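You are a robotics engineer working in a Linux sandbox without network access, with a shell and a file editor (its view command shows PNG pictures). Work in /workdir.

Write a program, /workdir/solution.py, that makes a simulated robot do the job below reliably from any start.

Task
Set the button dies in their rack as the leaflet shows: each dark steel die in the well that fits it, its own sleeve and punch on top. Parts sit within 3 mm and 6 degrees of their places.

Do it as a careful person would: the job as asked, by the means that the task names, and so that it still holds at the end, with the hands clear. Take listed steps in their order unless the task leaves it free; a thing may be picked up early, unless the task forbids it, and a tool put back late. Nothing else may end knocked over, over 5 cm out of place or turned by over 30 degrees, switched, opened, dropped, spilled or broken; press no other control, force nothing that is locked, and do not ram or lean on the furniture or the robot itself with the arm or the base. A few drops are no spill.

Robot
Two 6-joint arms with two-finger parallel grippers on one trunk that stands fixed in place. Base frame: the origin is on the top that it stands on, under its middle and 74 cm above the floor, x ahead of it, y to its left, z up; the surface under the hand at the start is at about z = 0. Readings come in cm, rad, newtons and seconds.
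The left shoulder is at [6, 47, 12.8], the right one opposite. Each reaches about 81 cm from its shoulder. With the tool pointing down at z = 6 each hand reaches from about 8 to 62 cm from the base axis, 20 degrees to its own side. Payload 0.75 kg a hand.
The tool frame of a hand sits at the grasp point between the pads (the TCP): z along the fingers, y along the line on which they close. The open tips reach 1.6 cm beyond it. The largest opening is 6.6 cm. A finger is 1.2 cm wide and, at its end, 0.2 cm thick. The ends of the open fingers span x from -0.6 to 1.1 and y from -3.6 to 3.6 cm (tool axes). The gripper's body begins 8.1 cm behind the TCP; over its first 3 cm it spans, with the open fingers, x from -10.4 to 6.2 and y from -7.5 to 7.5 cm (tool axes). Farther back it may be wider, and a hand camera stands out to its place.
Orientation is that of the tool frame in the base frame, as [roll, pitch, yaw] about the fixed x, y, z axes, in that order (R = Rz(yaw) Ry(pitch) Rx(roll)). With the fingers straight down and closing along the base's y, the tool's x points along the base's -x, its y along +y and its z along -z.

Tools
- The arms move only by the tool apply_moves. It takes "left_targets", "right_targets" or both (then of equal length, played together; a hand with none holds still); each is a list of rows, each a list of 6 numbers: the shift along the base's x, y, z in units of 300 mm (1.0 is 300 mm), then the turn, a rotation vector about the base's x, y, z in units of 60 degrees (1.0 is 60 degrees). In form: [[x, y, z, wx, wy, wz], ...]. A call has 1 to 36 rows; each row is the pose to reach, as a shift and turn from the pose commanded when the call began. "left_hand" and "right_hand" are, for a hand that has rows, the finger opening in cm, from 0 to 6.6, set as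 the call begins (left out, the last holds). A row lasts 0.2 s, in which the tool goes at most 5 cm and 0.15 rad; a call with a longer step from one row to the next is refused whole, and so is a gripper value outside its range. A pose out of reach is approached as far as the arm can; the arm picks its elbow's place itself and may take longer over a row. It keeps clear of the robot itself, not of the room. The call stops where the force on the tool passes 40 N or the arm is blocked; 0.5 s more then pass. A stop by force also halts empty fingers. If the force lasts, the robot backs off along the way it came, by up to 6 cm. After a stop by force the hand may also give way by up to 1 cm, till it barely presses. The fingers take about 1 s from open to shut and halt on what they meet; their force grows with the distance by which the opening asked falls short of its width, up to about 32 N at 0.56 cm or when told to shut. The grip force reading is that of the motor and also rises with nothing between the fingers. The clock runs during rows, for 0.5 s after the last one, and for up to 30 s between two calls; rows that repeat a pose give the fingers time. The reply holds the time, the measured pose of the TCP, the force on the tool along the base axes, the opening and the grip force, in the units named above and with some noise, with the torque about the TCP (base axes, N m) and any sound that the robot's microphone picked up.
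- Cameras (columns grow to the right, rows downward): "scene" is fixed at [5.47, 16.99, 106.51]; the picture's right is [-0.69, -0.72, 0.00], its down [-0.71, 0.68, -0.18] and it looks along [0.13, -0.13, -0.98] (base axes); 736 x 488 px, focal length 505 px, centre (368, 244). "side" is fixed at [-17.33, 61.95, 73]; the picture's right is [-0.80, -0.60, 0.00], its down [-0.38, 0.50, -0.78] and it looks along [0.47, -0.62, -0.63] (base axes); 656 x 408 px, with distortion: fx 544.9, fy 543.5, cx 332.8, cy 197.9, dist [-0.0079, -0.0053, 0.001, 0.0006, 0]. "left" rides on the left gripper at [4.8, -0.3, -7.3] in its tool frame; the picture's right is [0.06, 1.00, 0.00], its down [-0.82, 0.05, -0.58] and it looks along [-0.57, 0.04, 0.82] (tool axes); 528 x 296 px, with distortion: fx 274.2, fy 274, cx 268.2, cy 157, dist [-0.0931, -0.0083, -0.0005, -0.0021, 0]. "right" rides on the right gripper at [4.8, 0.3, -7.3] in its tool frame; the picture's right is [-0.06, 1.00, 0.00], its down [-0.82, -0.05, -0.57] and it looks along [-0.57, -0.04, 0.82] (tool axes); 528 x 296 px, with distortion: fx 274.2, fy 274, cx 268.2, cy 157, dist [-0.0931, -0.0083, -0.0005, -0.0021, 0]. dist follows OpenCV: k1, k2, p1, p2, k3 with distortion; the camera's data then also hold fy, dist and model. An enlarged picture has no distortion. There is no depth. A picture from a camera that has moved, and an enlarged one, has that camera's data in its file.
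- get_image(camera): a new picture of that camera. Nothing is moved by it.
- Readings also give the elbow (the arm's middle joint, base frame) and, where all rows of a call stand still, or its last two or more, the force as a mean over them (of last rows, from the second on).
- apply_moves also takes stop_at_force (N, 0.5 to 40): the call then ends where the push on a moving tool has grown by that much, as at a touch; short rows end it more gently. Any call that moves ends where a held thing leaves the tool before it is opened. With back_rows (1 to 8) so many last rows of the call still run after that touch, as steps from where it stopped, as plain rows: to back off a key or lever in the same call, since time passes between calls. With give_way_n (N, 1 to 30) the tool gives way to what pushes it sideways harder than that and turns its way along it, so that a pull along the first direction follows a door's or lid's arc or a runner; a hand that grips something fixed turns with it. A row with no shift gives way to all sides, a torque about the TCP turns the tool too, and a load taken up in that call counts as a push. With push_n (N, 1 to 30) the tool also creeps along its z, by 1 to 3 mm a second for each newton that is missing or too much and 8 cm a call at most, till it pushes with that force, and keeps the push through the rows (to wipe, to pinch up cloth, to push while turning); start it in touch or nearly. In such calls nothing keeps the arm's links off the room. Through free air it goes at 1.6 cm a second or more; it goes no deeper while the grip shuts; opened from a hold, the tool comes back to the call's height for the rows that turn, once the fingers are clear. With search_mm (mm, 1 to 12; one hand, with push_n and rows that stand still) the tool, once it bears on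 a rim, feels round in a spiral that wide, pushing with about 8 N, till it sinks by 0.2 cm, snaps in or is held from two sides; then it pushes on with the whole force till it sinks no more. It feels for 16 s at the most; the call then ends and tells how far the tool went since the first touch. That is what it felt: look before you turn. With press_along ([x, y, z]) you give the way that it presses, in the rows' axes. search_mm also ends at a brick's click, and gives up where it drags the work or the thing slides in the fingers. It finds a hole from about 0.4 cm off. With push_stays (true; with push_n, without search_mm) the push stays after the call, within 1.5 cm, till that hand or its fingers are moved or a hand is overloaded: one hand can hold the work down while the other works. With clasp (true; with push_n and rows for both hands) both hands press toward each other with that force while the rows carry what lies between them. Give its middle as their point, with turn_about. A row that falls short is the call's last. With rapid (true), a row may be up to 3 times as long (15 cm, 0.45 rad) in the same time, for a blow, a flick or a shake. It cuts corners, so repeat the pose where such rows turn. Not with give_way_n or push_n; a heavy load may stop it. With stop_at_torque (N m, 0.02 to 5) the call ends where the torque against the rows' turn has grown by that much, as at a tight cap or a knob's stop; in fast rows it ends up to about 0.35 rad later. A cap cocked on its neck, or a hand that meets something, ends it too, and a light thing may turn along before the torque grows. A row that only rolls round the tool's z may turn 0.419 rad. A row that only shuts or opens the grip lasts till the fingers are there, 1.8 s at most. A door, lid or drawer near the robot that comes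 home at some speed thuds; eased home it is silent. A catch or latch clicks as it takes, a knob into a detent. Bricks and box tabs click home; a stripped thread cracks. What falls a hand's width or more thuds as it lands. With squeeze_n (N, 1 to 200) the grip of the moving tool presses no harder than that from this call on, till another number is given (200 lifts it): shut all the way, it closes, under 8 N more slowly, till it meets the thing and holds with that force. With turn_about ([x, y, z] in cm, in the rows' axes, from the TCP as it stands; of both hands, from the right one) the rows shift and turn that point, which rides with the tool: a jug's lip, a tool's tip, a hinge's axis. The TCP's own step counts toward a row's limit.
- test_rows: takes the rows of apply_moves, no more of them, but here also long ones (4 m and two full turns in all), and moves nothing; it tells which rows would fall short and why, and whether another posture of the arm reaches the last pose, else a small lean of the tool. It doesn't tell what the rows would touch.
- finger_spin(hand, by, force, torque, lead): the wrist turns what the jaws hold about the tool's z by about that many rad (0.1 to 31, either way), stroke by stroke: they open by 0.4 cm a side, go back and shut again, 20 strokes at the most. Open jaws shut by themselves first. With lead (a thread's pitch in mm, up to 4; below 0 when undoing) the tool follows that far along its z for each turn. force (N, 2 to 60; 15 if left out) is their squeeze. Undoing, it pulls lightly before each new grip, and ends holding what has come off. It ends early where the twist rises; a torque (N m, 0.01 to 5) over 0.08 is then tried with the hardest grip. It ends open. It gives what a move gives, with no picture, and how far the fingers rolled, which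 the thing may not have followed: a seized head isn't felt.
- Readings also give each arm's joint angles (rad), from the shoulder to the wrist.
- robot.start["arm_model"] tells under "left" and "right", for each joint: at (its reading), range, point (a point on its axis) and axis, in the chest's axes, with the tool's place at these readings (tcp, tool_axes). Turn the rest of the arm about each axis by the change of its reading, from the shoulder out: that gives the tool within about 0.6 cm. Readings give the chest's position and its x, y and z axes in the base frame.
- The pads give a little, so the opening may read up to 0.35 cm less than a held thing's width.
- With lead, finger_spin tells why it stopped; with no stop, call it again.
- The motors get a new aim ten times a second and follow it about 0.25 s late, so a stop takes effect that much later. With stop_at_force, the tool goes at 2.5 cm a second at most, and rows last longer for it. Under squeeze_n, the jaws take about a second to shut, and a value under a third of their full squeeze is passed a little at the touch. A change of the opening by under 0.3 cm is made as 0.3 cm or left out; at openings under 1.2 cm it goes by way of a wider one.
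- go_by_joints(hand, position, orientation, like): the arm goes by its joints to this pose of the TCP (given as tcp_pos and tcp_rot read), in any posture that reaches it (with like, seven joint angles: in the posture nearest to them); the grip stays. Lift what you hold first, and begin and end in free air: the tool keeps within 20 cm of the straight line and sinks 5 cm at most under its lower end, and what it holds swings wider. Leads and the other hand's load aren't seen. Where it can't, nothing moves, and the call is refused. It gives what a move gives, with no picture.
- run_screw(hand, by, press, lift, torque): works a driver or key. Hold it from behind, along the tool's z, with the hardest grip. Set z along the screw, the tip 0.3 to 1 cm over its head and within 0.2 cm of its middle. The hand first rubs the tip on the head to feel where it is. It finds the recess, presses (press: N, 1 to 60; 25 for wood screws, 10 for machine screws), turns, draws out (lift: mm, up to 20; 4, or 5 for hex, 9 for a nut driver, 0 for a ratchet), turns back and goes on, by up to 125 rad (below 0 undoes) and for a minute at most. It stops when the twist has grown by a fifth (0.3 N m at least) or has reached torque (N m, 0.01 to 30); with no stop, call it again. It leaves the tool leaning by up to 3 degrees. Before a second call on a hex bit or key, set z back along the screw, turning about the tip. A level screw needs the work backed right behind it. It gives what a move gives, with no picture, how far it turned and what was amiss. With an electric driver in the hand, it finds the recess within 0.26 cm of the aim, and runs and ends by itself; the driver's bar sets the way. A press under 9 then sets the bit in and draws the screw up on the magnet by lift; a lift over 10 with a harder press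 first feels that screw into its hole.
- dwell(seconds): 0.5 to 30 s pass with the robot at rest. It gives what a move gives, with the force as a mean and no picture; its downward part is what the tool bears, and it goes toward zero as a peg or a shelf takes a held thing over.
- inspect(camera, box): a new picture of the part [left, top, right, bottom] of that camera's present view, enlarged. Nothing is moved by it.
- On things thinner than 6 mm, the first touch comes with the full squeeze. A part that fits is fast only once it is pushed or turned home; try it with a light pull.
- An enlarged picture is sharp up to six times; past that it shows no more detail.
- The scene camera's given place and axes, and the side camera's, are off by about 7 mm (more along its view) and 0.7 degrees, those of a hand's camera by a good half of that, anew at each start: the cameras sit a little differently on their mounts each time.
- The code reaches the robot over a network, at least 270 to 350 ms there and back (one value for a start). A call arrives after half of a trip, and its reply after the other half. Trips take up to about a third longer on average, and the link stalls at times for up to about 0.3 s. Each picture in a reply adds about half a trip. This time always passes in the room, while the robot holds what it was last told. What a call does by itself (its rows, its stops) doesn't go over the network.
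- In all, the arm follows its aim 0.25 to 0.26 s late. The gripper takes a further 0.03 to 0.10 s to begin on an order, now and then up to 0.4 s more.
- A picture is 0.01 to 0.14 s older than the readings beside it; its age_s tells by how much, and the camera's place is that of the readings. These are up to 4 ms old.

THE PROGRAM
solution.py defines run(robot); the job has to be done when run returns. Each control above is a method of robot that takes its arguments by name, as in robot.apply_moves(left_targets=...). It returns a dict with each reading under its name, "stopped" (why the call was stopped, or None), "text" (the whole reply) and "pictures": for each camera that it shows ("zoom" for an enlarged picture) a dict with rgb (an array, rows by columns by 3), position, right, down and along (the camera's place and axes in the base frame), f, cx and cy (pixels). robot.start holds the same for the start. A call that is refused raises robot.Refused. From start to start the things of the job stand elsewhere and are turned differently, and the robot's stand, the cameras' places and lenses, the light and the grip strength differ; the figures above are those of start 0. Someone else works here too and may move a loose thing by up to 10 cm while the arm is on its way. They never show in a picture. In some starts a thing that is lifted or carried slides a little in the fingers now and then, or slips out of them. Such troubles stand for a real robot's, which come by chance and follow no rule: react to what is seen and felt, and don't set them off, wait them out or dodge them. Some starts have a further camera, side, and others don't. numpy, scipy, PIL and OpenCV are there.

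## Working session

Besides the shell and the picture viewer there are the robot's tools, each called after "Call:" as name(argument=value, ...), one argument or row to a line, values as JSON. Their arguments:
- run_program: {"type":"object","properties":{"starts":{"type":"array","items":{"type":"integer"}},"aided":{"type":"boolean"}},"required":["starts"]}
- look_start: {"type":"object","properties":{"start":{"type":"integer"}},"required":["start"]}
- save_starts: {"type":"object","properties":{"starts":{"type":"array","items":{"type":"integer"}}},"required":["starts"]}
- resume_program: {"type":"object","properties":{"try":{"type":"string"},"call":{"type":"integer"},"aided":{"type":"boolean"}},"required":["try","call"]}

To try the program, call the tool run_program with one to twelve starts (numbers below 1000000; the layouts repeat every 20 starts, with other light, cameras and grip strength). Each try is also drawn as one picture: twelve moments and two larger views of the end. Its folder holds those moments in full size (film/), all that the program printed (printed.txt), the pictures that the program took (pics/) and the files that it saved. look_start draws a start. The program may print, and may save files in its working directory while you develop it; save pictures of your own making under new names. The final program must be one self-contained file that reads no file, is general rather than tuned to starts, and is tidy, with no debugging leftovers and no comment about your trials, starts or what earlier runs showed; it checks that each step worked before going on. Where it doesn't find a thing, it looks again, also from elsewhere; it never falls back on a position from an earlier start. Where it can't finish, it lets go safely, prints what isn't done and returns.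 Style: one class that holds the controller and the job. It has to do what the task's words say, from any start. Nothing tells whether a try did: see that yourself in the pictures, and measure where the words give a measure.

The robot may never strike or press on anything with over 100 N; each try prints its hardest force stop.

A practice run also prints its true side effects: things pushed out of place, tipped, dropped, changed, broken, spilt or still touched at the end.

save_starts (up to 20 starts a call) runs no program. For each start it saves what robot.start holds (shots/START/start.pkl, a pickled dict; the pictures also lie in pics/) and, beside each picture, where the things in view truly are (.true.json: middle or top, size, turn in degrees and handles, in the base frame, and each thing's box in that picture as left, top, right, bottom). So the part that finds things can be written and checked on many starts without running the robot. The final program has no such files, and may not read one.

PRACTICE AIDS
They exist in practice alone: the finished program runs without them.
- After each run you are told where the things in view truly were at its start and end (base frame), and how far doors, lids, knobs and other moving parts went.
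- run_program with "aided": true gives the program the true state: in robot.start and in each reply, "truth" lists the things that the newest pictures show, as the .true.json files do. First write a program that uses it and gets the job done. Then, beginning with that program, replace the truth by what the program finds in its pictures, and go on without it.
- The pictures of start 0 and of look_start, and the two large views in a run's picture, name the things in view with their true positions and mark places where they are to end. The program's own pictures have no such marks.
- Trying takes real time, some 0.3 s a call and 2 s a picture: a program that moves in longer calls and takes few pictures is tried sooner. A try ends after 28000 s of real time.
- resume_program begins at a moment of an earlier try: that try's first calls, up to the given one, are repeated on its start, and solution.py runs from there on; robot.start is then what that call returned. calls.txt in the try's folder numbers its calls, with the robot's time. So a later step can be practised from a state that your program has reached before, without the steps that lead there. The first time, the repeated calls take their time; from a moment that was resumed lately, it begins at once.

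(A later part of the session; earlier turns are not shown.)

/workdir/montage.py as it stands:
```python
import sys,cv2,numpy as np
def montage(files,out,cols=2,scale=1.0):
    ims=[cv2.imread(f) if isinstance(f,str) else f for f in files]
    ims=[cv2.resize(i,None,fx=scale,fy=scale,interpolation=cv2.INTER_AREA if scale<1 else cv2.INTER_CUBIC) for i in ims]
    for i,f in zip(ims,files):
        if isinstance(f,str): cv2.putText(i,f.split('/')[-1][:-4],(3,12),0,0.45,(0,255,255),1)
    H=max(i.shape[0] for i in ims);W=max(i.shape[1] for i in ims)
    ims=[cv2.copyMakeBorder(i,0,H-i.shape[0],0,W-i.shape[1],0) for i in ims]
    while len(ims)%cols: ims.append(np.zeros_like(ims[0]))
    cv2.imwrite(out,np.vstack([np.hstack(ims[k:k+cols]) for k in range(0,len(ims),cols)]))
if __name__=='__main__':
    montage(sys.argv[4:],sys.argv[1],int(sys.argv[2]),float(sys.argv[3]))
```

```bash
cd /workdir; ls; ls dev; wc -l dev/*.py; cat dev/a_geo.py
```

```text
G.pkl
an1.py
an10.py
an11.py
an12.py
an13.py
an14.py
an2.py
an3.py
an4.py
an5.py
an6.py
an7.py
an8.py
an9.py
an9b.py
cam.py
dev
exp2.py
exp_base.py
kin.py
lib.py
montage.py
o0.txt
o1.txt
parts_scene.pkl
pics
rackfit.pkl
runs
shots
show.py
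solution.py
start0
t1.py
t2.py
t3.py
t4.py
t5.py
t6.py
t7.py
v1.py
view
vis0.py
a_geo.py
b_vis.py
c_parts.py
d_survey.py
r1.py
r2.py
r3.py
r4.py
r5.py
r6.py
x_exp.py
   86 dev/a_geo.py
  238 dev/b_vis.py
   71 dev/c_parts.py
  175 dev/d_survey.py
   25 dev/r1.py
   28 dev/r2.py
   22 dev/r3.py
   12 dev/r4.py
   10 dev/r5.py
   12 dev/r6.py
   67 dev/x_exp.py
  746 total
"""Sets five button dies, their sleeves and their punches in the rack. Lengths are in cm."""
from types import SimpleNamespace as Record

import cv2
import numpy as np
from scipy.ndimage import median_filter
from scipy.optimize import linear_sum_assignment
from scipy.spatial.transform import Rotation

X, Y, Z = np.eye(3)
SIDE = {"left": 1, "right": -1}

# The arm: link lengths, and how far each joint lags behind its command through friction.
SHOULDER = np.array([6.0, 47.0, 12.8])
UPPER_ARM, ELBOW_SET, FOREARM, WRIST = np.hypot(30, 5.955), np.arctan2(5.955, 30), 30.0, 19.97
LAG = np.array([3.2, 13, 8, 2.5, 4.3, 4]) / 1000
OPEN, TIP, PAD_X = 6.6, 1.6, 0.35
# The robot's two feet and its mast, as (foot, radius, height).
ROBOT = [(np.array([6.0, 47, 0]), 10.5, 14), (np.array([6.0, -47, 0]), 10.5, 14), (np.zeros(3), 6, 30)]

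# The set.
SIZES = ("tiny", "small", "medium", "large", "giant")
KINDS = ("die", "sleeve", "punch")
RADIUS = np.array([1.3, 1.55, 1.8, 2.05, 2.3])
HEIGHT = {"die": 3.3, "sleeve": 2.4, "punch": 2.8}
MAT_TOP, RACK_TOP, WELL_DEPTH = 1.2, 3.4, 1.2
WELLS = np.array([[0.6, y, 0.0] for y in (11.4, 6.75, 1.6, -4.05, -10.2)])


def unit(v):
    return v / np.maximum(np.linalg.norm(v, axis=-1, keepdims=True), 1e-9)


def turn(vector):
    return cv2.Rodrigues(np.asarray(vector, float))[0]


def turn_of(matrix):
    return Rotation.from_matrix(matrix).as_rotvec()


def rot_y(a):
    c, s = np.cos(a), np.sin(a)
    return np.array([[c, 0, s], [0, 1, 0], [-s, 0, c]])


def rot_z(a):
    c, s = np.cos(a), np.sin(a)
    return np.array([[c, -s, 0], [s, c, 0], [0, 0, 1]])


def down(yaw=0.0, tilt=0.0):
    """Tool axes with the fingers down; a positive tilt swings them toward the camera's side."""
    return rot_z(yaw) @ np.diag([-1.0, 1, -1]) @ rot_y(tilt)


def frame_about(axis):
    """Some axes whose z is the given one."""
    x = unit(np.cross(Y if abs(axis[1]) < 0.9 else X, axis))
    return np.column_stack([x, np.cross(axis, x), axis])


def forward(hand, q):
    s = SIDE[hand]
    base = rot_z(-s * q[0])
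    fore = base @ rot_y(q[1] + q[2])
    tool = fore @ rot_z(-s * q[3]) @ rot_y(q[4]) @ rot_z(-s * q[5])
    elbow = SHOULDER * [1, s, 1] + (base @ rot_y(q[1] + ELBOW_SET))[:, 2] * UPPER_ARM
    return elbow + fore[:, 2] * FOREARM + tool[:, 2] * WRIST, tool


def inverse(hand, p, R):
    s = SIDE[hand]
    w = p - R[:, 2] * WRIST - SHOULDER * [1, s, 1]
    heading = np.arctan2(w[1], w[0])
    bend = np.arccos(np.clip((w @ w - UPPER_ARM ** 2 - FOREARM ** 2) / (2 * UPPER_ARM * FOREARM), -1, 1))
    lean = np.arctan2(np.hypot(w[0], w[1]), w[2]) - np.arctan2(FOREARM * np.sin(bend), UPPER_ARM + FOREARM * np.cos(bend))
    M = (rot_z(heading) @ rot_y(lean + bend)).T @ R
    return np.array([-s * heading, lean - ELBOW_SET, bend + ELBOW_SET, -s * np.arctan2(M[1, 2], M[0, 2]),
                     np.arccos(np.clip(M[2, 2], -1, 1)), -s * np.arctan2(M[2, 1], -M[2, 0])])


def jacobian(hand, q):
    p, R = forward(hand, q)
    moved = [forward(hand, q + 1e-5 * e) for e in np.eye(6)]
    return np.array([np.r_[p1 - p, turn_of(R1 @ R.T)] for p1, R1 in moved]).T / 1e-5
```

```bash
cd /workdir; cat dev/b_vis.py
```

```text
def make_view(picture):
    u, _, vt = np.linalg.svd(np.array([picture["right"], picture["down"], picture["along"]], float))
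    return Record(eye=np.array(picture["position"], float), axes=u @ vt, f=picture["f"], rgb=picture["rgb"], mask=None, maps={},
                  centre=np.array([picture["cx"], picture["cy"]]) - 0.5, floor=float(0.25 * np.median(picture["rgb"]) + 3))


def stitched(pictures):
    """One view from enlarged pictures of equal scale."""
    h, w = pictures[0]["rgb"].shape[:2]
    centres = np.array([[p["cx"], p["cy"]] for p in pictures])
    corners = np.round(centres.max(0) - centres).astype(int)
    rgb = np.zeros((corners[:, 1].max() + h, corners[:, 0].max() + w, 3), np.uint8)
    for picture, (u, v) in zip(pictures, corners):
        rgb[v:v + h, u:u + w] = picture["rgb"]
    return changed(make_view(pictures[len(pictures) // 2]), rgb=rgb, centre=centres.max(0) - 0.5)


def changed(view, **changes):
    return Record(**{**vars(view), "maps": {}, **changes})


def tones(view):
    if "tones" not in view.maps:
        view.maps["tones"] = cv2.GaussianBlur(np.log(view.rgb.astype(np.float32) + view.floor), (0, 0), 0.7)
    return view.maps["tones"]


def faint(view):
    """The contrast of an edge that just stands out from the picture's grain."""
    if "faint" not in view.maps:
        img = tones(view)[::3]
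        view.maps["faint"] = float(np.clip(3 * np.median(np.linalg.norm(img[:, 2:] - img[:, :-2], axis=2)), 0.05, 0.1))
    return view.maps["faint"]


def project(view, points):
    d = (np.asarray(points, float) - view.eye) @ view.axes.T
    return d[..., :2] / np.maximum(d[..., 2:], 0.5) * view.f + view.centre


def on_plane(view, pixels, z):
    d = (np.asarray(pixels, float) - view.centre) / view.f
    ray = d @ view.axes[:2] + view.axes[2]
    return view.eye + ray * (z - view.eye[2]) / ray[..., 2:]


def cut(view, point, size):
    """The part of a view that lies within size of a point."""
    r = size * view.f / max((point - view.eye) @ view.axes[2], 1)
    limit = np.array(view.rgb.shape[1::-1])
    (u0, v0), (u1, v1) = np.clip(project(view, point) + [[-r], [r]], [[0], [8]], [limit - 8, limit]).astype(int)
    window = np.s_[v0:v1, u0:u1]
    return changed(view, rgb=view.rgb[window], centre=view.centre - [u0, v0], mask=None if view.mask is None else view.mask[window])


def shrunk(view, point, density):
    """The view with no more than so many pixels to the cm at a point."""
    by = min(1.0, density * np.linalg.norm(point - view.eye) / view.f)
    rgb = cv2.resize(view.rgb, None, fx=by, fy=by, interpolation=cv2.INTER_AREA)
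    mask = None if view.mask is None else cv2.resize(view.mask.astype(np.uint8), rgb.shape[1::-1]) > 0
    return changed(view, f=view.f * by, rgb=rgb, centre=(view.centre + 0.5) * by - 0.5, mask=mask)


def in_sight(view, points):
    """Which points lie inside the picture and not behind the fingers."""
    uv = project(view, points)
    h, w = view.rgb.shape[:2]
    ok = ((uv > 2) & (uv < [w - 3, h - 3])).all(-1) & ((points - view.eye) @ view.axes[2] > 2)
    if view.mask is not None:
        ok[ok] = ~view.mask[uv[ok, 1].astype(int), uv[ok, 0].astype(int)]
    return ok


def normals(view, points, tangents):
    uv = project(view, points)
    t = unit(project(view, points + 0.01 * tangents) - uv)
    return uv, np.stack([-t[:, 1], t[:, 0]], 1)


def probe(view, uv, n, reach):
    """Places and strengths of the picture's edges on short lines across the expected ones."""
    k = np.arange(-reach - 1.5, reach + 1.51, 0.5)
    grid = (uv[:, None] + k[None, :, None] * n[:, None]).astype(np.float32)
    along = np.stack([n[:, 1], -n[:, 0]], 1)[:, None].astype(np.float32)
    profile = sum(cv2.remap(tones(view), grid + j * along, None, cv2.INTER_LINEAR, borderMode=cv2.BORDER_REPLICATE)
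                  for j in (-1.5, 0, 1.5)) / 3
    g = np.linalg.norm(profile[:, 3:] - profile[:, :-3], axis=2)
    a, b, c = g[:, :-2], g[:, 1:-1], g[:, 2:]
    place = k[1:-4] + 0.75 + 0.25 * np.clip((a - c) / np.minimum(a - 2 * b + c, -1e-6), -1, 1)
    return place, np.where((b >= a) & (b > c), b * b / (b * b + faint(view) ** 2), 0)


def edge_maps(view, blur):
    """How near each pixel is to an edge, for eight directions."""
    if blur not in view.maps:
        gx, gy = cv2.Sobel(tones(view), -1, 1, 0) / 4, cv2.Sobel(tones(view), -1, 0, 1) / 4
        xx, xy, yy = (gx * gx).sum(2), (gx * gy).sum(2), (gy * gy).sum(2)
        maps = []
        for a in np.arange(8) * np.pi / 8:
            c, s = float(np.cos(a)), float(np.sin(a))
            across = xx * c * c + 2 * xy * c * s + yy * s * s
            beside = np.zeros((3, 3), np.uint8)
            beside[[1 + round(s), 1 - round(s)], [1 + round(c), 1 - round(c)]] = 1
            g = np.maximum(5 * across - 4 * (xx + yy), 0) * (across >= cv2.dilate(across, beside))
            maps.append(cv2.GaussianBlur(cv2.dilate(g / (g + (0.6 * faint(view)) ** 2), np.ones((3, 3))), (0, 0), blur))
        view.maps[blur] = np.array(maps) - 0.7 * cv2.GaussianBlur(np.mean(maps, 0), (0, 0), 2 + blur)
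    return view.maps[blur]


def best_shifts(view, points, tangents, reach, blur, count):
    """The shifts across the line of sight, of up to reach, that lay the model best on the picture's edges."""
    scale = view.f / np.median((points - view.eye) @ view.axes[2])
    r = int(min(reach * scale, 150)) + 1
    uv, n = normals(view, points, tangents)
    maps = edge_maps(view, blur)
    h, w = maps.shape[1:]
    total = np.zeros((2 * r + 1, 2 * r + 1), np.float32)
    bins = np.round(np.arctan2(n[:, 1], n[:, 0]) / (np.pi / 8)).astype(int) % 8
    for j, (u, v) in zip(bins.tolist(), np.round(uv).astype(int).tolist()):
        v0, v1, u0, u1 = max(v - r, 0), min(v + r + 1, h), max(u - r, 0), min(u + r + 1, w)
        if v1 > v0 and u1 > u0:
            total[v0 - v + r:v1 - v + r, u0 - u + r:u1 - u + r] += maps[j, v0:v1, u0:u1]
    peaks = np.argwhere(total == cv2.dilate(total, np.ones((9, 9))))
    peaks = peaks[np.argsort(-total[peaks[:, 0], peaks[:, 1]])[:count]]
    return (peaks[:, ::-1] - r) @ view.axes[:2] / scale, total[peaks[:, 0], peaks[:, 1]] / len(points)


def refine(views, edges, R, t, prior, widths):
    """Moves a model's pose onto the edges in the views; prior is (R, t, information matrix)."""
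    fit = Record(R=R, t=t, score=0.0, count=0, info=prior[2])
    for width in widths:
        rows = []
        for view in views:
            points, tangents = edges(view, fit.R, fit.t)
            if len(points) >= 8:
                uv, n = normals(view, points, tangents)
                d = (points - view.eye) @ view.axes.T
                m = (n @ view.axes[:2] - (n * d[:, :2]).sum(1, keepdims=True) / d[:, 2:] * view.axes[2]) * view.f / d[:, 2:]
                rows.append((np.hstack([m, np.cross(points - fit.t, m)]), *probe(view, uv, n, int(3 * width) + 2)))
        if not rows:
            fit.score = 0.0
            break
        J, place, strength = (np.vstack(r) for r in zip(*rows))
        off = np.r_[fit.t - prior[1], turn_of(fit.R @ prior[0].T)]
        step = np.zeros(6)
        for _ in range(4):
            match = strength * np.exp(-0.5 * ((place - (J @ step)[:, None]) / width) ** 2)
            total = match.sum(1)
            weight = total / (total + 0.15) / (6 * width ** 2)
            fit.info = J.T @ (J * weight[:, None]) + prior[2]
            step = np.linalg.solve(fit.info, J.T @ (weight * (match * place).sum(1) / (total + 1e-9)) - prior[2] @ off)
        fit.t, fit.R = fit.t + step[:3], turn(step[3:]) @ fit.R
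        fit.score, fit.count = match.max(1).mean(), len(J)
    return fit


def locate(view, edges, R, t, spread, reach, tries=3, start=6.0):
    """Searches for a model near a pose. spread: how far each of its six coordinates may be off."""
    prior = (R, t, np.diag(1 / np.square(spread)) if np.ndim(spread) == 1 else spread)
    points, tangents = edges(view, R, t)
    if len(points) < 8:
        return Record(R=R, t=t, score=0.0, count=0, info=prior[2])
    widths = [w for w in (8, 6, 4.5, 3, 2, 1.5, 1, 1) if w <= start]
    shifts = best_shifts(view, points, tangents, reach, min(start / 2, 3.0), tries)[0] if reach else [np.zeros(3)]
    return max((refine([view], edges, R, t + s, prior, widths) for s in shifts), key=lambda fit: fit.score)


def support(view, edges, fit):
    """The share and the length of a fitted outline that the picture bears out, counting each picture edge once."""
    points, tangents = edges(view, fit.R, fit.t)
    if len(points) < 8:
        return 0.0, 0.0
    uv, n = normals(view, points, tangents)
    place, strength = probe(view, uv, n, 4)
    scale = view.f / ((fit.t - view.eye) @ view.axes[2])
    apart = uv[:, None] - uv
    across = (apart * n[:, None]).sum(2) ** 2
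    weight = 0.35 / np.exp(-across / 4 - ((apart ** 2).sum(2) - across) / (0.2 * scale) ** 2).sum(1)
    return weight @ (strength * np.exp(-0.5 * place ** 2)).max(1) / weight.sum(), weight.sum()


def line(a, b, step):
    a, b = np.array(a, float), np.array(b, float)
    n = max(2, int(np.linalg.norm(b - a) / step))
    return a + (np.arange(n)[:, None] + 0.5) / n * (b - a), np.tile(unit(b - a), (n, 1))


def circle(centre, radius, n=40):
    a = np.arange(n) * 2 * np.pi / n
    return centre + radius * np.stack([np.cos(a), np.sin(a), 0 * a], 1), np.stack([-np.sin(a), np.cos(a), 0 * a], 1)


def rectangle(x0, x1, y, z):
    corners = [[x0, -y, z], [x0, y, z], [x1, y, z], [x1, -y, z]]
    return [line(corners[k - 1], corners[k], 0.45) for k in range(4)]


def joined(pieces):
    return np.vstack([p[0] for p in pieces]), np.vstack([p[1] for p in pieces])


def finger_edges(width):
    """The outline of the finger ends, in tool axes, as the hand's camera sees it."""
    pieces = []
    for s in (-1, 1):
        y = width / 2
        pieces += [line([0.88, s * y, TIP], [-0.13, s * y, TIP], 0.08),
                   line([-0.13, s * y, TIP], [-1.15, s * (y + 0.273), -1.4], 0.12),
                   line([0.88, s * (y + 0.15), TIP], [1.28, s * (y + 1.03), -0.4], 0.1)]
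    return joined(pieces)


def finger_mask(view, p, R, width):
    mask = np.zeros(view.rgb.shape[:2], np.uint8)
    blade = [[0.88, 0.15, TIP], [0.88, 0, TIP], [-0.13, 0, TIP], [-2.2, 0.55, -4.5], [-3, 3, -4.5], [1.7, 2, -2.6]]
    root = [[-3.2, 0.6, -7], [-2.2, 0.55, -4.5], [1.2, 0.4, -3], [1.2, 4.2, -3], [-3, 5, -7]]
    for s in (-1, 1):
        for corners in (blade, root):
            uv = project(view, ((np.array(corners) + Y * width / 2) * [1, s, 1]) @ R.T + p)
            cv2.fillConvexPoly(mask, cv2.convexHull(np.round(uv).astype(np.int32)), 1)
    return cv2.dilate(mask, np.ones((7, 7))) > 0


RACK_EDGES = joined([circle(w - Z * z, r + extra, 36) for w, r in zip(WELLS, RADIUS)
                     for extra, z in ((0.2, 0), (0.05, 0.19), (0.05, 1.23))]
                    + rectangle(-3.83, -2.4, 14.02, 0.02) + rectangle(-4, 4, 14.2, -0.16) + rectangle(-4.28, 4.28, 14.4, -1.5))


def under_rack_top(points, eye):
    """Which points, in the rack's axes, its wooden block hides from the eye."""
    hidden = np.zeros(len(points), bool)
    for z, extra, edge in ((-0.19, 0.0, 0.1), (0.0, 0.13, -0.25)):
        q = points + (eye - points) * ((z - points[:, 2]) / (eye[2] - points[:, 2]))[:, None]
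        in_well = (np.linalg.norm(q[:, None, :2] - WELLS[:, :2], axis=2) < RADIUS + extra).any(1)
        hidden |= (points[:, 2] < z - 0.02) & (np.abs(q[:, :2]) < [4 + edge, 14.2 + edge]).all(1) & ~in_well
    return hidden
```

```bash
cd /workdir; cat dev/c_parts.py dev/d_survey.py
```

```text
# The shapes, with radii given as insets from the size's RADIUS and heights over the foot.
RIMS = {"die": [(0.105, 0), (0.01, 0.1), (0.01, 2.33), (0.065, 2.4), (0.505, 2.4), (0.505, 3.19), (0.605, 3.3)],
        "sleeve": [(0.065, 0), (0.012, 0.07), (0.025, 1.2), (0.012, 2.33), (0.065, 2.4),
                   (0.355, 0), (0.475, 0.125), (0.475, 2.275), (0.355, 2.4)],
        "punch": [(0.61, 0), (0.505, 0.1), (0.205, 1.35), (0.35, 2.8)]}
WALLS = {"die": [(0.01, 0.1, 2.33), (0.505, 2.4, 3.19)], "sleeve": [(0.012, 0.07, 2.33)],
         "punch": [(0.505, 0.1, 1.35), (0.205, 1.35, 2.6)]}
SOLIDS = {"die": [(0.03, 9, 0.11, 2.32), (0.12, 9, 0.01, 2.39), (0.525, 9, 2.39, 3.18), (0.62, 9, 3.1, 3.29)],
          "sleeve": [(0.04, 0.46, 0.125, 2.275), (0.08, 0.34, 0.01, 2.39)],
          "punch": [(0.62, 9, 0.01, 0.2), (0.525, 9, 0.11, 1.4), (0.225, 9, 1.36, 2.55), (0.37, 9, 2.5, 2.79)]}


def part_hides(part, points, eye, grow=0.0):
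    """Which points, in the part's axes about its middle, it hides from the eye."""
    hidden = np.zeros(len(points), bool)
    ray, r = eye - points, RADIUS[part.size]
    rise = np.where(np.abs(ray[:, 2]) < 1e-6, 1e-6, ray[:, 2])
    closest = -(points[:, :2] * ray[:, :2]).sum(1) / np.maximum((ray[:, :2] ** 2).sum(1), 1e-9)
    for outer, inner, low, high in SOLIDS[part.kind]:
        a, b = np.sort(np.clip((np.array([[low - grow], [high + grow]]) - HEIGHT[part.kind] / 2 - points[:, 2]) / rise, 0, 1), 0)
        first, last, least = (np.linalg.norm(points[:, :2] + ray[:, :2] * s[:, None], axis=1) for s in (a, b, np.clip(closest, a, b)))
        hidden |= (b > a) & (least < r - outer + grow) & (np.maximum(first, last) > r - inner - grow)
    return hidden


def part_outline(part, eye):
    """The rims and the sides of a part, in its axes about its middle, as seen from the eye."""
    r, half = RADIUS[part.size], HEIGHT[part.kind] / 2
    pieces = [circle(Z * (z - half), r - inset, int(16 * (r + 1 - inset))) for inset, z in RIMS[part.kind]]
    for inset, low, high in WALLS[part.kind]:
        for s in (-1, 1):
            a = np.arctan2(eye[1], eye[0]) + s * np.arccos(min((r - inset) / max(np.hypot(*eye[:2]), 1e-6), 1))
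            side = (r - inset) * np.array([np.cos(a), np.sin(a), 0])
            pieces.append(line(side + Z * (low - half), side + Z * (high - half), 0.2))
    points, tangents = joined(pieces)
    seen = ~part_hides(part, points, eye)
    return points[seen], tangents[seen]


def unhidden(view, points, tangents, others):
    """Leaves out the edges that lie off the picture or behind other parts."""
    seen = in_sight(view, points)
    for other in others:
        seen &= ~part_hides(other, (points - other.t) @ other.R, (view.eye - other.t) @ other.R, 0.1)
    return points[seen], tangents[seen]


def part_edges(part, others=()):
    def edges(view, R, t):
        points, tangents = part_outline(part, (view.eye - t) @ R)
        return unhidden(view, points @ R.T + t, tangents @ R.T, others)
    return edges


def rack_edges(others=()):
    def edges(view, R, t):
        points, tangents = RACK_EDGES
        seen = ~under_rack_top(points, (view.eye - t) @ R)
        return unhidden(view, points[seen] @ R.T + t, tangents[seen] @ R.T, others)
    return edges


def tilt_of(R):
    return np.arccos(np.clip(R[2, 2], -1, 1))


def drop_to_rest(part, R):
    """How far the part's middle is over its lowest point."""
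    return max((RADIUS[part.size] - inset) * np.sin(tilt_of(R)) - (z - HEIGHT[part.kind] / 2) * R[2, 2] for inset, z in RIMS[part.kind])


# The top view: a grid in the rack's axes.
CELL = 0.2
GRID = np.stack(np.meshgrid(np.arange(-35, 35, CELL), np.arange(-63, 63, CELL), indexing="ij"), -1)


def disc(across):
    return cv2.getStructuringElement(cv2.MORPH_ELLIPSE, (int(across / CELL) | 1,) * 2)


def cell_of(points):
    cells = np.clip(np.round((points[..., :2] - GRID[0, 0]) / CELL).astype(int), 0, np.array(GRID.shape[:2]) - 1)
    return cells[..., 0], cells[..., 1]


def top_view(view, rack, z):
    """The picture's log colours on the grid at a height, and where it has them."""
    view = shrunk(view, rack.t, 7)
    uv = project(view, GRID @ rack.R[:, :2].T + rack.t + Z * (z - rack.t[2])).astype(np.float32)
    rgb = cv2.remap(view.rgb.astype(np.float32), uv, None, cv2.INTER_LINEAR, borderMode=cv2.BORDER_REPLICATE)
    return np.log(rgb + 8), ((uv > 0) & (uv < view.rgb.shape[1::-1])).all(-1) & rgb.any(-1)


def hue(logs):
    return np.stack([logs[..., 0] - logs[..., 1], logs[..., 1] - logs[..., 2]], -1)


def largest(mask):
    n, labels, stats, _ = cv2.connectedComponentsWithStats(mask.astype(np.uint8))
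    return labels == 1 + np.argmax(stats[1:, cv2.CC_STAT_AREA]) if n > 1 else mask


def opened(mask, across):
    return cv2.morphologyEx(mask.astype(np.uint8), cv2.MORPH_OPEN, disc(across)) > 0


def closed(mask, across):
    return cv2.morphologyEx(mask.astype(np.uint8), cv2.MORPH_CLOSE, disc(across)) > 0


def grown(mask, by):
    return cv2.dilate(mask.astype(np.uint8), disc(2 * by)) > 0


def find_rack(view):
    """Searches the table for the rack, turned any way."""
    middle, edges, guesses = np.array([32, 0, RACK_TOP]), rack_edges(), []
    small = shrunk(view, middle, 3.5)
    for yaw in np.arange(48) * np.pi / 24:
        points, tangents = edges(small, rot_z(yaw), middle)
        shifts, scores = best_shifts(small, points[::3], tangents[::3], 24, 1.0, 2)
        guesses += [(score, yaw, on_plane(view, project(view, middle + shift), RACK_TOP)) for shift, score in zip(shifts, scores)]
    fits = [locate(cut(view, t, 20), edges, rot_z(yaw), t, [1, 1, 1, 0.012, 0.012, 0.08], 1.5, 2, 4.5)
            for _, yaw, t in sorted(guesses, key=lambda g: -g[0])[:10]]
    return max(fits, key=lambda fit: fit.score)


def foot_line(paper):
    """The ends of the straight edge that the paper turns to the rack, in the rack's axes."""
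    angles, reach = np.arange(0, 2 * np.pi, 0.01), np.arange(6, 50, CELL / 2)
    rays = np.stack([np.cos(angles), np.sin(angles)], 1)[:, None] * reach[:, None]
    hit = paper[cell_of(rays)]
    points = rays[np.arange(len(rays)), hit.argmax(1)][hit.any(1)]
    if len(points) < 40:
        return None
    near = max((np.abs((points - a) @ unit(b - a)[::-1].dot([[1, 0], [0, -1]])) < 0.25 for a, b in zip(points, np.roll(points, 30, 0))), key=sum)
    middle = points[near].mean(0)
    along = np.linalg.svd(points[near] - middle, full_matrices=False)[2][0]
    return middle + np.outer(np.percentile((points[near] - middle) @ along, [0, 100]), along)


def map_table(view, rack):
    """Tells the mat, the leaflet and the other large things from the table by their colours."""
    on_rack = (np.abs(GRID) < [4.8, 15]).all(-1)
    colours = hue(top_view(view, rack, MAT_TOP)[0])
    mat_colour = np.median(colours[grown(on_rack, 5) & ~grown(on_rack, 2)], 0)
    mat = largest(opened(np.linalg.norm(colours - mat_colour, axis=2) < 0.25, 1.0))
    box = cv2.boxPoints(cv2.minAreaRect(np.argwhere(opened(closed(mat, 3), 4))[:, ::-1].astype(np.float32)))
    mat = cv2.fillConvexPoly(np.zeros(mat.shape, np.uint8), np.round(box).astype(np.int32), 1) > 0
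    logs, shown = top_view(view, rack, 0)
    table = np.median(logs[grown(mat, 8) & ~grown(mat, 2) & shown], 0)
    tint, light = hue(logs) - hue(table), (logs - table).mean(2)
    paper = (tint[..., 1] < -0.1) & (np.abs(tint[..., 0] + 0.08) < 0.15) & (light > -0.8) & ~mat & shown
    paper = largest(opened(closed(paper, 0.6), 1.2))
    foot, leaflet = foot_line(paper), None
    if foot is not None:
        along = unit(foot[1] - foot[0])
        back = unit(foot[0] - along * (foot[0] @ along))
        paper = closed(paper, 8) & ((GRID - foot[0]) @ back > 0.3)
        leaflet = Record(t=rack.t + rack.R @ np.r_[foot.mean(0), -RACK_TOP], back=rack.R[:, :2] @ back,
                         along=rack.R[:, :2] @ along, half=np.linalg.norm(foot[1] - foot[0]) / 2)
    clutter = opened(closed((np.linalg.norm(tint, axis=2) > 0.22) & ~grown(mat, 1.0) & shown, 1.0), 6) & ~grown(paper, 1)
    return Record(R=rack.R, t=rack.t, mat=mat, leaflet=leaflet, clutter=clutter, colour=table, mat_hue=mat_colour,
                  open=shown & ~paper & ~clutter & (GRID @ rack.R[0, :2] + rack.t[0] > 8))


def table_cell(table, points):
    return cell_of((np.asarray(points) - table.t) @ table.R)


def floor_under(table, rack, point):
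    if (np.abs((point - rack.t) @ rack.R)[:2] < [4, 14.2]).all():
        return RACK_TOP
    return MAT_TOP * any(table.mat[table_cell(table, point + 0.5 * circle(0, 1, 8)[0])])


def brass_share(view, table, part, R, t):
    """How much of a part's place in the picture has the colour of brass."""
    points = part_outline(part, (view.eye - t) @ R)[0] @ R.T * 0.9 + t
    u, v = np.round(project(view, points[in_sight(view, points)])).astype(int).T
    return np.mean(hue(np.log(view.rgb[v, u] + 8.0))[:, 1] - hue(table.colour)[1] > 0.45) if len(u) else 0.0


def fit_part(near, rough, table, rack, part, place, poses, others):
    """The best of these poses for a part near a place; rough is a smaller copy of the view."""
    edges, guesses, floor = part_edges(part, others), [], floor_under(table, rack, place)
    for R in poses:
        t = on_plane(near, project(near, place), floor + drop_to_rest(part, R))
        points, tangents = edges(rough, R, t)
        if len(points) >= 8:
            guesses += [(score + (not tilt_of(R)), R, t + shift) for shift, score in zip(*best_shifts(rough, points, tangents, 2.4, 0.8, 2))]
    fits = [Record(score=0.0, evidence=0.0)]
    for _, R, t in sorted(guesses, key=lambda g: -g[0])[:14]:
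        t = on_plane(near, project(near, t), floor_under(table, rack, t) + drop_to_rest(part, R))
        fit = locate(near, edges, R, t, [2, 2, 0.5] + [0.3 if tilt_of(R) else 0.01] * 3, 0, 1, 3)
        brass = brass_share(near, table, part, fit.R, fit.t)
        if brass > 0.15 if part.kind == "sleeve" else brass < 0.25:
            fit.score, length = support(near, edges, fit)
            fit.evidence = (fit.score - 0.25) * length * (1 if tilt_of(R) else 1.4)
            fits.append(fit)
    return max(fits, key=lambda fit: fit.evidence)


def outline_on_grid(view, table, points, z):
    """The cells at a height that these points' hull covers in the view."""
    cells = np.stack(table_cell(table, on_plane(view, project(view, points), z))[::-1], 1)
    return cv2.fillConvexPoly(np.zeros(GRID.shape[:2], np.uint8), cv2.convexHull(cells.astype(np.int32)), 1) > 0


def find_spots(view, table, rack, known, over_rack):
    """Places where something small and not yet known stands out from what lies beside it, the plainest first."""
    logs, shown = top_view(view, table, 2.5)
    features = np.dstack([2 * hue(logs), 0.6 * logs.mean(2)])
    beside = median_filter(features[:, ::3], (1, 25, 1), mode="nearest").repeat(3, 1)[:, :GRID.shape[1]]
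    bodies = [np.vstack([circle(foot + Z * z, r)[0] for z in (0, high)]) for foot, r, high in ROBOT]
    bodies += [np.vstack([circle(Z * z, RADIUS[p.size] + 0.5)[0] for z in (-1.7, 1.7)]) @ p.R.T + p.t for p in known]
    bodies += [1.05 * RACK_EDGES[0] @ rack.R.T + rack.t] * (not over_rack)
    usable = shown & table.open & ~np.any([outline_on_grid(view, table, points, 2.5) for points in bodies], 0)
    odd = np.min([np.linalg.norm(features - beside, axis=2), 2 * np.linalg.norm(hue(logs) - table.mat_hue, axis=2) - 0.2,
                  3 * np.linalg.norm(hue(logs) - hue(table.colour), axis=2) + np.maximum((logs - table.colour).mean(2), 0)], 0)
    odd = (np.clip(odd, 0, 0.6) * usable).astype(np.float32)
    odd = cv2.GaussianBlur(cv2.morphologyEx(cv2.blur(odd, (3, 3)), cv2.MORPH_OPEN, disc(1.2)), (0, 0), 0.9 / CELL)
    peaks = np.argwhere((odd == cv2.dilate(odd, disc(4.4))) & (odd > 0.06))
    return [table.t + table.R @ np.r_[GRID[i, j], 2.5 - RACK_TOP] for i, j in sorted(peaks, key=lambda p: -odd[p[0], p[1]])]


def identify(view, table, rack, parts, over_rack=False):
    """Gives a pose to those parts without one that the view shows."""
    any_way = [rot_z(a) @ rot_y(tilt) for tilt, n in ((0, 1), (0.5, 8), (1.45, 18)) for a in np.arange(n) * 2 * np.pi / n]
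    for kinds, poses, least in ((KINDS[:2], any_way[:1], 0.6), (KINDS, any_way, 0.48), (KINDS, any_way, 0.36)):
        known = [part for part in parts if part.t is not None]
        wanted = [part for part in parts if part.t is None and part.kind in kinds]
        spots = find_spots(view, table, rack, known, over_rack)[:len(parts) - len(known) + 3 + 5 * over_rack] if wanted else []
        if not spots:
            continue
        views = [shrunk(cut(view, spot, 5.5), spot, 18) for spot in spots]
        views = [(near, shrunk(near, spot, 9), spot) for near, spot in zip(views, spots)]
        fits = [[fit_part(near, rough, table, rack, part, spot, poses, known) for near, rough, spot in views] for part in wanted]
        gain = np.array([[fit.evidence * (fit.score > least) for fit in row] for row in fits])
        for i, j in sorted(zip(*linear_sum_assignment(gain, maximize=True)), key=lambda pair: -gain[pair]):
            fit = fits[i][j]
            if gain[i, j] > 0.8 * gain[:, j].max() > 0 and all(np.linalg.norm(fit.t - part.t) > 2.2 for part in known):
                wanted[i].R, wanted[i].t, wanted[i].fit = fit.R, fit.t, fit
                known.append(wanted[i])
```

```bash
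cd /workdir; cat dev/x_exp.py; cat dev/r1.py; cat dev/r5.py; cat dev/lib.py
```

```text
import pickle
np.set_printoptions(precision=2,suppress=True,linewidth=200)
NEAR=[130,40,400,190]; WIDE=[40,0,488,250]; FULL=[0,0,528,296]
class E:
    def __init__(s,robot):
        s.robot=robot; s.r=robot.start; s.log=[]; s.truth={}; s.note(robot.start)
        s.cmd={h:(s.read(h)[0],down(0)) for h in SIDE}; s.b={h:np.zeros(6) for h in SIDE}
        s.dq={h:np.zeros(6) for h in SIDE}; s.cov={h:np.diag(np.radians([.5,.5,.6,2,2,2])**2) for h in SIDE}
        s.eye={h:np.array([4.77,-.3*g,-7.3]) for h,g in SIDE.items()}
        s.axes={h:np.array([[0.06*g,.9982,0],[-.8165,.049*g,-.5752],[-.5742,.0345*g,.818]]) for h,g in SIDE.items()}
        s.rack=np.array(s.truth.get('die rack',{'centre':[25,-2]})['centre'][:2]+[3.4])
    def note(s,r):
        for t in r.get('truth') or []: s.truth[t['name']]=t
    def read(s,h): return np.array(s.r[h+'_tcp_pos'],float),Rotation.from_euler('xyz',s.r[h+'_tcp_rot']).as_matrix()
    def tool(s,h): return forward(h,inverse(h,*s.read(h))+s.dq[h])
    def go(s,h,p,R,step=2.5,hold=0,show=False,**k):
        p=np.array(p,float); p0,R0=s.tool(h); q0=inverse(h,*s.read(h)); pc,Rc=s.cmd[h]
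        lead=np.clip((inverse(h,pc,Rc)+s.b[h]-q0)/LAG,-1,1); w=turn_of(R@R0.T)
        n=int(max(1,np.ceil(np.linalg.norm(p-p0)/step),np.ceil(np.linalg.norm(w)/0.1))); rows=[]; qp=q0
        for i in range(1,n+1):
            q=inverse(h,p0+(p-p0)*i/n,turn(w*i/n)@R0)-s.dq[h]; lead=np.clip(lead+(q-qp)/0.0013,-1,1); qp=q
            c=forward(h,q-s.b[h]+LAG*lead); rows.append([float(v) for v in np.r_[(c[0]-pc)/30,turn_of(c[1]@Rc.T)/(np.pi/3)]])
        r=s.r=s.robot.apply_moves(**{h+'_targets':rows+rows[-1:]*hold},**k)
        s.cmd[h]=c; q1=inverse(h,*s.read(h)); b0=s.b[h].copy()
        if r['stopped']: s.cmd[h]=s.read(h); s.b[h]*=0
        else:
            e=q1-inverse(h,*c); moved=(np.abs(q1-q0)>0.003)&(np.abs(lead)>0.99)&(np.sign(q1-q0)==np.sign(lead))
            s.b[h]=np.where(moved,s.b[h]+0.7*(e+LAG*lead-s.b[h]),np.clip(s.b[h],e-LAG,e+LAG))
        s.log.append(dict(tag='go',h=h,q0=q0,q1=q1,aim=q,qc=inverse(h,*c),n=n,b=b0,r={k:v for k,v in r.items() if k not in('text','pictures')}))
        p1,R1=s.tool(h)
        if show or r['stopped']: print('  ',h,r['time_s'],p1,'err',p1-p,np.degrees(turn_of(R1@R.T)),'F',r[h+'_force'],r[h+'_width'],r[h+'_grip_force'],r['stopped'] or '')
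        return p1-p
    def reach(s,h,p,R,tol=0.1,n=3,**k):
        for i in range(n):
            if np.abs(s.go(h,p,R,**k)).max()<tol: break
    def grip(s,h,w,n=2,**k):
        p0=s.tool(h)[0]; r=s.r=s.robot.apply_moves(**{h+'_targets':[[0]*6]*n,h+'_hand':w},**k)
        s.log.append(dict(tag='grip',h=h,r={k:v for k,v in r.items() if k not in('text','pictures')}))
        print('   grip',w,r[h+'_width'],r[h+'_grip_force'],s.tool(h)[0]-p0,r[h+'_force'],r['stopped'] or '')
    def look(s,h,box,tag,**k):
        r=s.robot.inspect(camera=h,box=box); s.note(r); v=make_view(r['pictures']['zoom']); p,R=s.tool(h)
        v.eye=p+R@s.eye[h]; v.axes=s.axes[h]@R.T; v.mask=finger_mask(v,p,R,s.r[h+'_width'])
        s.log.append(dict(tag=tag,h=h,pic=r['pictures']['zoom'],eye=v.eye,axes=v.axes,p=p,R=R,width=s.r[h+'_width'],truth=dict(s.truth),**k)); return v
    def mount(s,h):
        vs=[]
        for w in(2.0,OPEN):
            s.grip(h,w); v=s.look(h,NEAR,'finger'); v.eye=s.eye[h]; v.axes=s.axes[h]; v.mask=None; v.width=s.r[h+'_width']; vs.append(v)
        def edges(v,R,t):
            P,T=finger_edges(v.width); P=P@R.T+t; ok=in_sight(v,P); return P[ok],T[ok]@R.T
        sp=np.r_[[.4]*3,[.003]*3]
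        f=max((locate(vs[1],edges,np.eye(3),s.axes[h][2]*d,sp,1.2) for d in(-.5,0,.5)),key=lambda f:f.score)
        f=refine(vs,edges,f.R,f.t,(np.eye(3),np.zeros(3),np.diag(sp**-2)),(3,2,1.5,1))
        s.eye[h]=f.R.T@(s.eye[h]-f.t); s.axes[h]=s.axes[h]@f.R; print('mount',h,f.t,f.score)
    def calib(s,h):
        v=s.look(h,WIDE,'rack'); f=locate(v,rack_edges,np.eye(3),s.rack,np.r_[[1.]*3,[.06]*3],2.5,4,8)
        p,R=s.tool(h); e=np.r_[f.R.T@(p-f.t)+s.rack-p,turn_of(f.R.T)]; J=jacobian(h,inverse(h,p,R))
        N=np.diag(np.r_[[.05]*3,[.006]*3]**2); K=s.cov[h]@J.T@np.linalg.inv(J@s.cov[h]@J.T+N)
        s.dq[h]=s.dq[h]+K@e; s.cov[h]=s.cov[h]-K@J@s.cov[h]; print('calib',h,round(f.score,2),e[:3],np.degrees(e[3:]),np.degrees(s.dq[h]))
    def setup(s,h):
        g=SIDE[h]; s.go(h,s.rack+[0.6,8*g,10],down(0)); s.mount(h)
        for dy,yaw in((8,0),(10,-1.57)):
            s.reach(h,s.rack+[0.6,dy*g,8],down(g*yaw),.3); s.calib(h)
    def T(s,name):
        t=s.truth[name]; return np.array(t['centre']),t['tilt']
    def save(s): pickle.dump(s.log,open('log.pkl','wb'))
def tname(k,i): return SIZES[i]+{'die':' button die','sleeve':' die sleeve','punch':' die punch'}[k]
GRIP={'die':1.3,'sleeve':1.0,'punch':1.7}; SEAT={'die':2.2,'sleeve':4.6,'punch':5.6}; ENTRY={'die':3.4,'sleeve':5.5,'punch':7.0}
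def run(robot):
    s=E(robot)
    try:
        s.go('right',[30,-45,25],down(0)); s.setup('left'); s.go('left',[30,45,25],down(0)); s.setup('right')
        last='right'
        for h,k,i,yaw,offs in(('right','die',4,0.8,[(0,0)]),('right','die',1,0.8,[(.35,0),(0,.25),(0,0)]),('left','die',0,-1.57,[(0,-.35),(-.25,0),(0,0)]),('left','sleeve',1,0,[(.35,0),(0,.25),(0.15,0)]),('left','sleeve',0,-1.57,[(0,0)]),('right','punch',1,1.2,[(0,.35),(.25,0),(0,0.1)])):
            g=SIDE[h]; nm=tname(k,i); print(nm)
            if h!=last: s.go(last,[30,45*SIDE[last],25],down(0)); last=h
            c=s.T(nm)[0]; foot=np.r_[c[:2],1.2]; R=down(yaw); r=RADIUS[i]-.2*(k=='punch')
            p=foot+Z*(GRIP[k]+TIP)-R[:,0]*PAD_X
            s.go(h,np.r_[s.tool(h)[0][:2],14],s.tool(h)[1]); s.go(h,np.r_[p[:2],14],R,**{h+'_hand':min(OPEN,2*r+2)}); s.reach(h,p+Z*4,R); s.look(h,NEAR,'above',part=(k,i))
            s.go(h,p,R,.8,show=True); s.reach(h,p,R); s.look(h,NEAR,'around',part=(k,i))
            s.grip(h,0,squeeze_n=20); s.look(h,NEAR,'shut',part=(k,i))
            s.go(h,p+Z*8,R,1.5,show=True); v=s.look(h,NEAR,'held',part=(k,i)); pp,RR=s.tool(h); print('   in hand',RR.T@(s.T(nm)[0]-pp),s.T(nm)[1])
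            R=down(-g*1.57); w=s.rack+WELLS[i]; top=np.r_[w[:2],ENTRY[k]+GRIP[k]+TIP]-R[:,0]*PAD_X
            s.go(h,top+Z*4,R); s.reach(h,top+Z*1.5,R); s.look(h,WIDE,'over',part=(k,i)); s.look(h,NEAR,'over',part=(k,i))
            want=np.r_[w[:2],ENTRY[k]+HEIGHT[k]/2]; top=s.tool(h)[0]+want-s.T(nm)[0]; print('   over',s.T(nm)[0]-want,s.T(nm)[1])
            for o in offs:
                a=top+np.r_[o,0]; s.reach(h,a+Z*1,R); s.go(h,a+Z*.3,R,.25); s.look(h,NEAR,'near',part=(k,i)); print('  off',o,s.T(nm)[0]-want,s.T(nm)[1])
                b=s.b[h].copy()
                for d in(.3,.8):
                    s.go(h,a-Z*d,R,.2,show=True); s.b[h]=b.copy(); s.look(h,NEAR,'in',part=(k,i)); print('     ',d,s.T(nm)[0]-want,s.T(nm)[1])
            s.grip(h,min(OPEN,2*r+1.0)); s.go(h,s.tool(h)[0]+Z*4,R,1); s.look(h,WIDE,'after',part=(k,i)); print('   end',s.T(nm)[0]-want,s.truth[nm]['foot_top_z'],s.T(nm)[1],s.T('die rack'))
    finally: s.save()
def run(robot):
    s=E(robot); out=dict(tiles=[])
    for h,g in SIDE.items(): s.go(h,[22,61*g,27],down(g*0.7))
    r=robot.get_image(camera='scene'); s.note(r); p=r['pictures']['scene']; H,W=p['rgb'].shape[:2]; v=make_view(p); out['plain']=p
    f=find_rack(v); k=int(np.ceil(15*np.linalg.norm(f.t-v.eye)/v.f)); w,h=W//k,H//k
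    uv=project(v,(GRID[20:-20:5,30:-30:5].reshape(-1,2))@f.R[:,:2].T+f.t); uv=uv[((uv>=0)&(uv<[w*k,h*k])).all(1)]
    for i,j in np.unique((uv//[w,h]).astype(int),axis=0).tolist():
        r=robot.inspect(camera='scene',box=[i*w,j*h,i*w+w,j*h+h]); s.note(r); out['tiles'].append(r['pictures']['zoom'])
    print(k,len(out['tiles']),round(f.score,2),[(t['rgb'].shape,t['f'],t['cx'],t['cy']) for t in out['tiles'][:2]],v.f)
    out['truth']=s.truth; pickle.dump(out,open('survey.pkl','wb'))cat: dev/lib.py: No such file or directory
```

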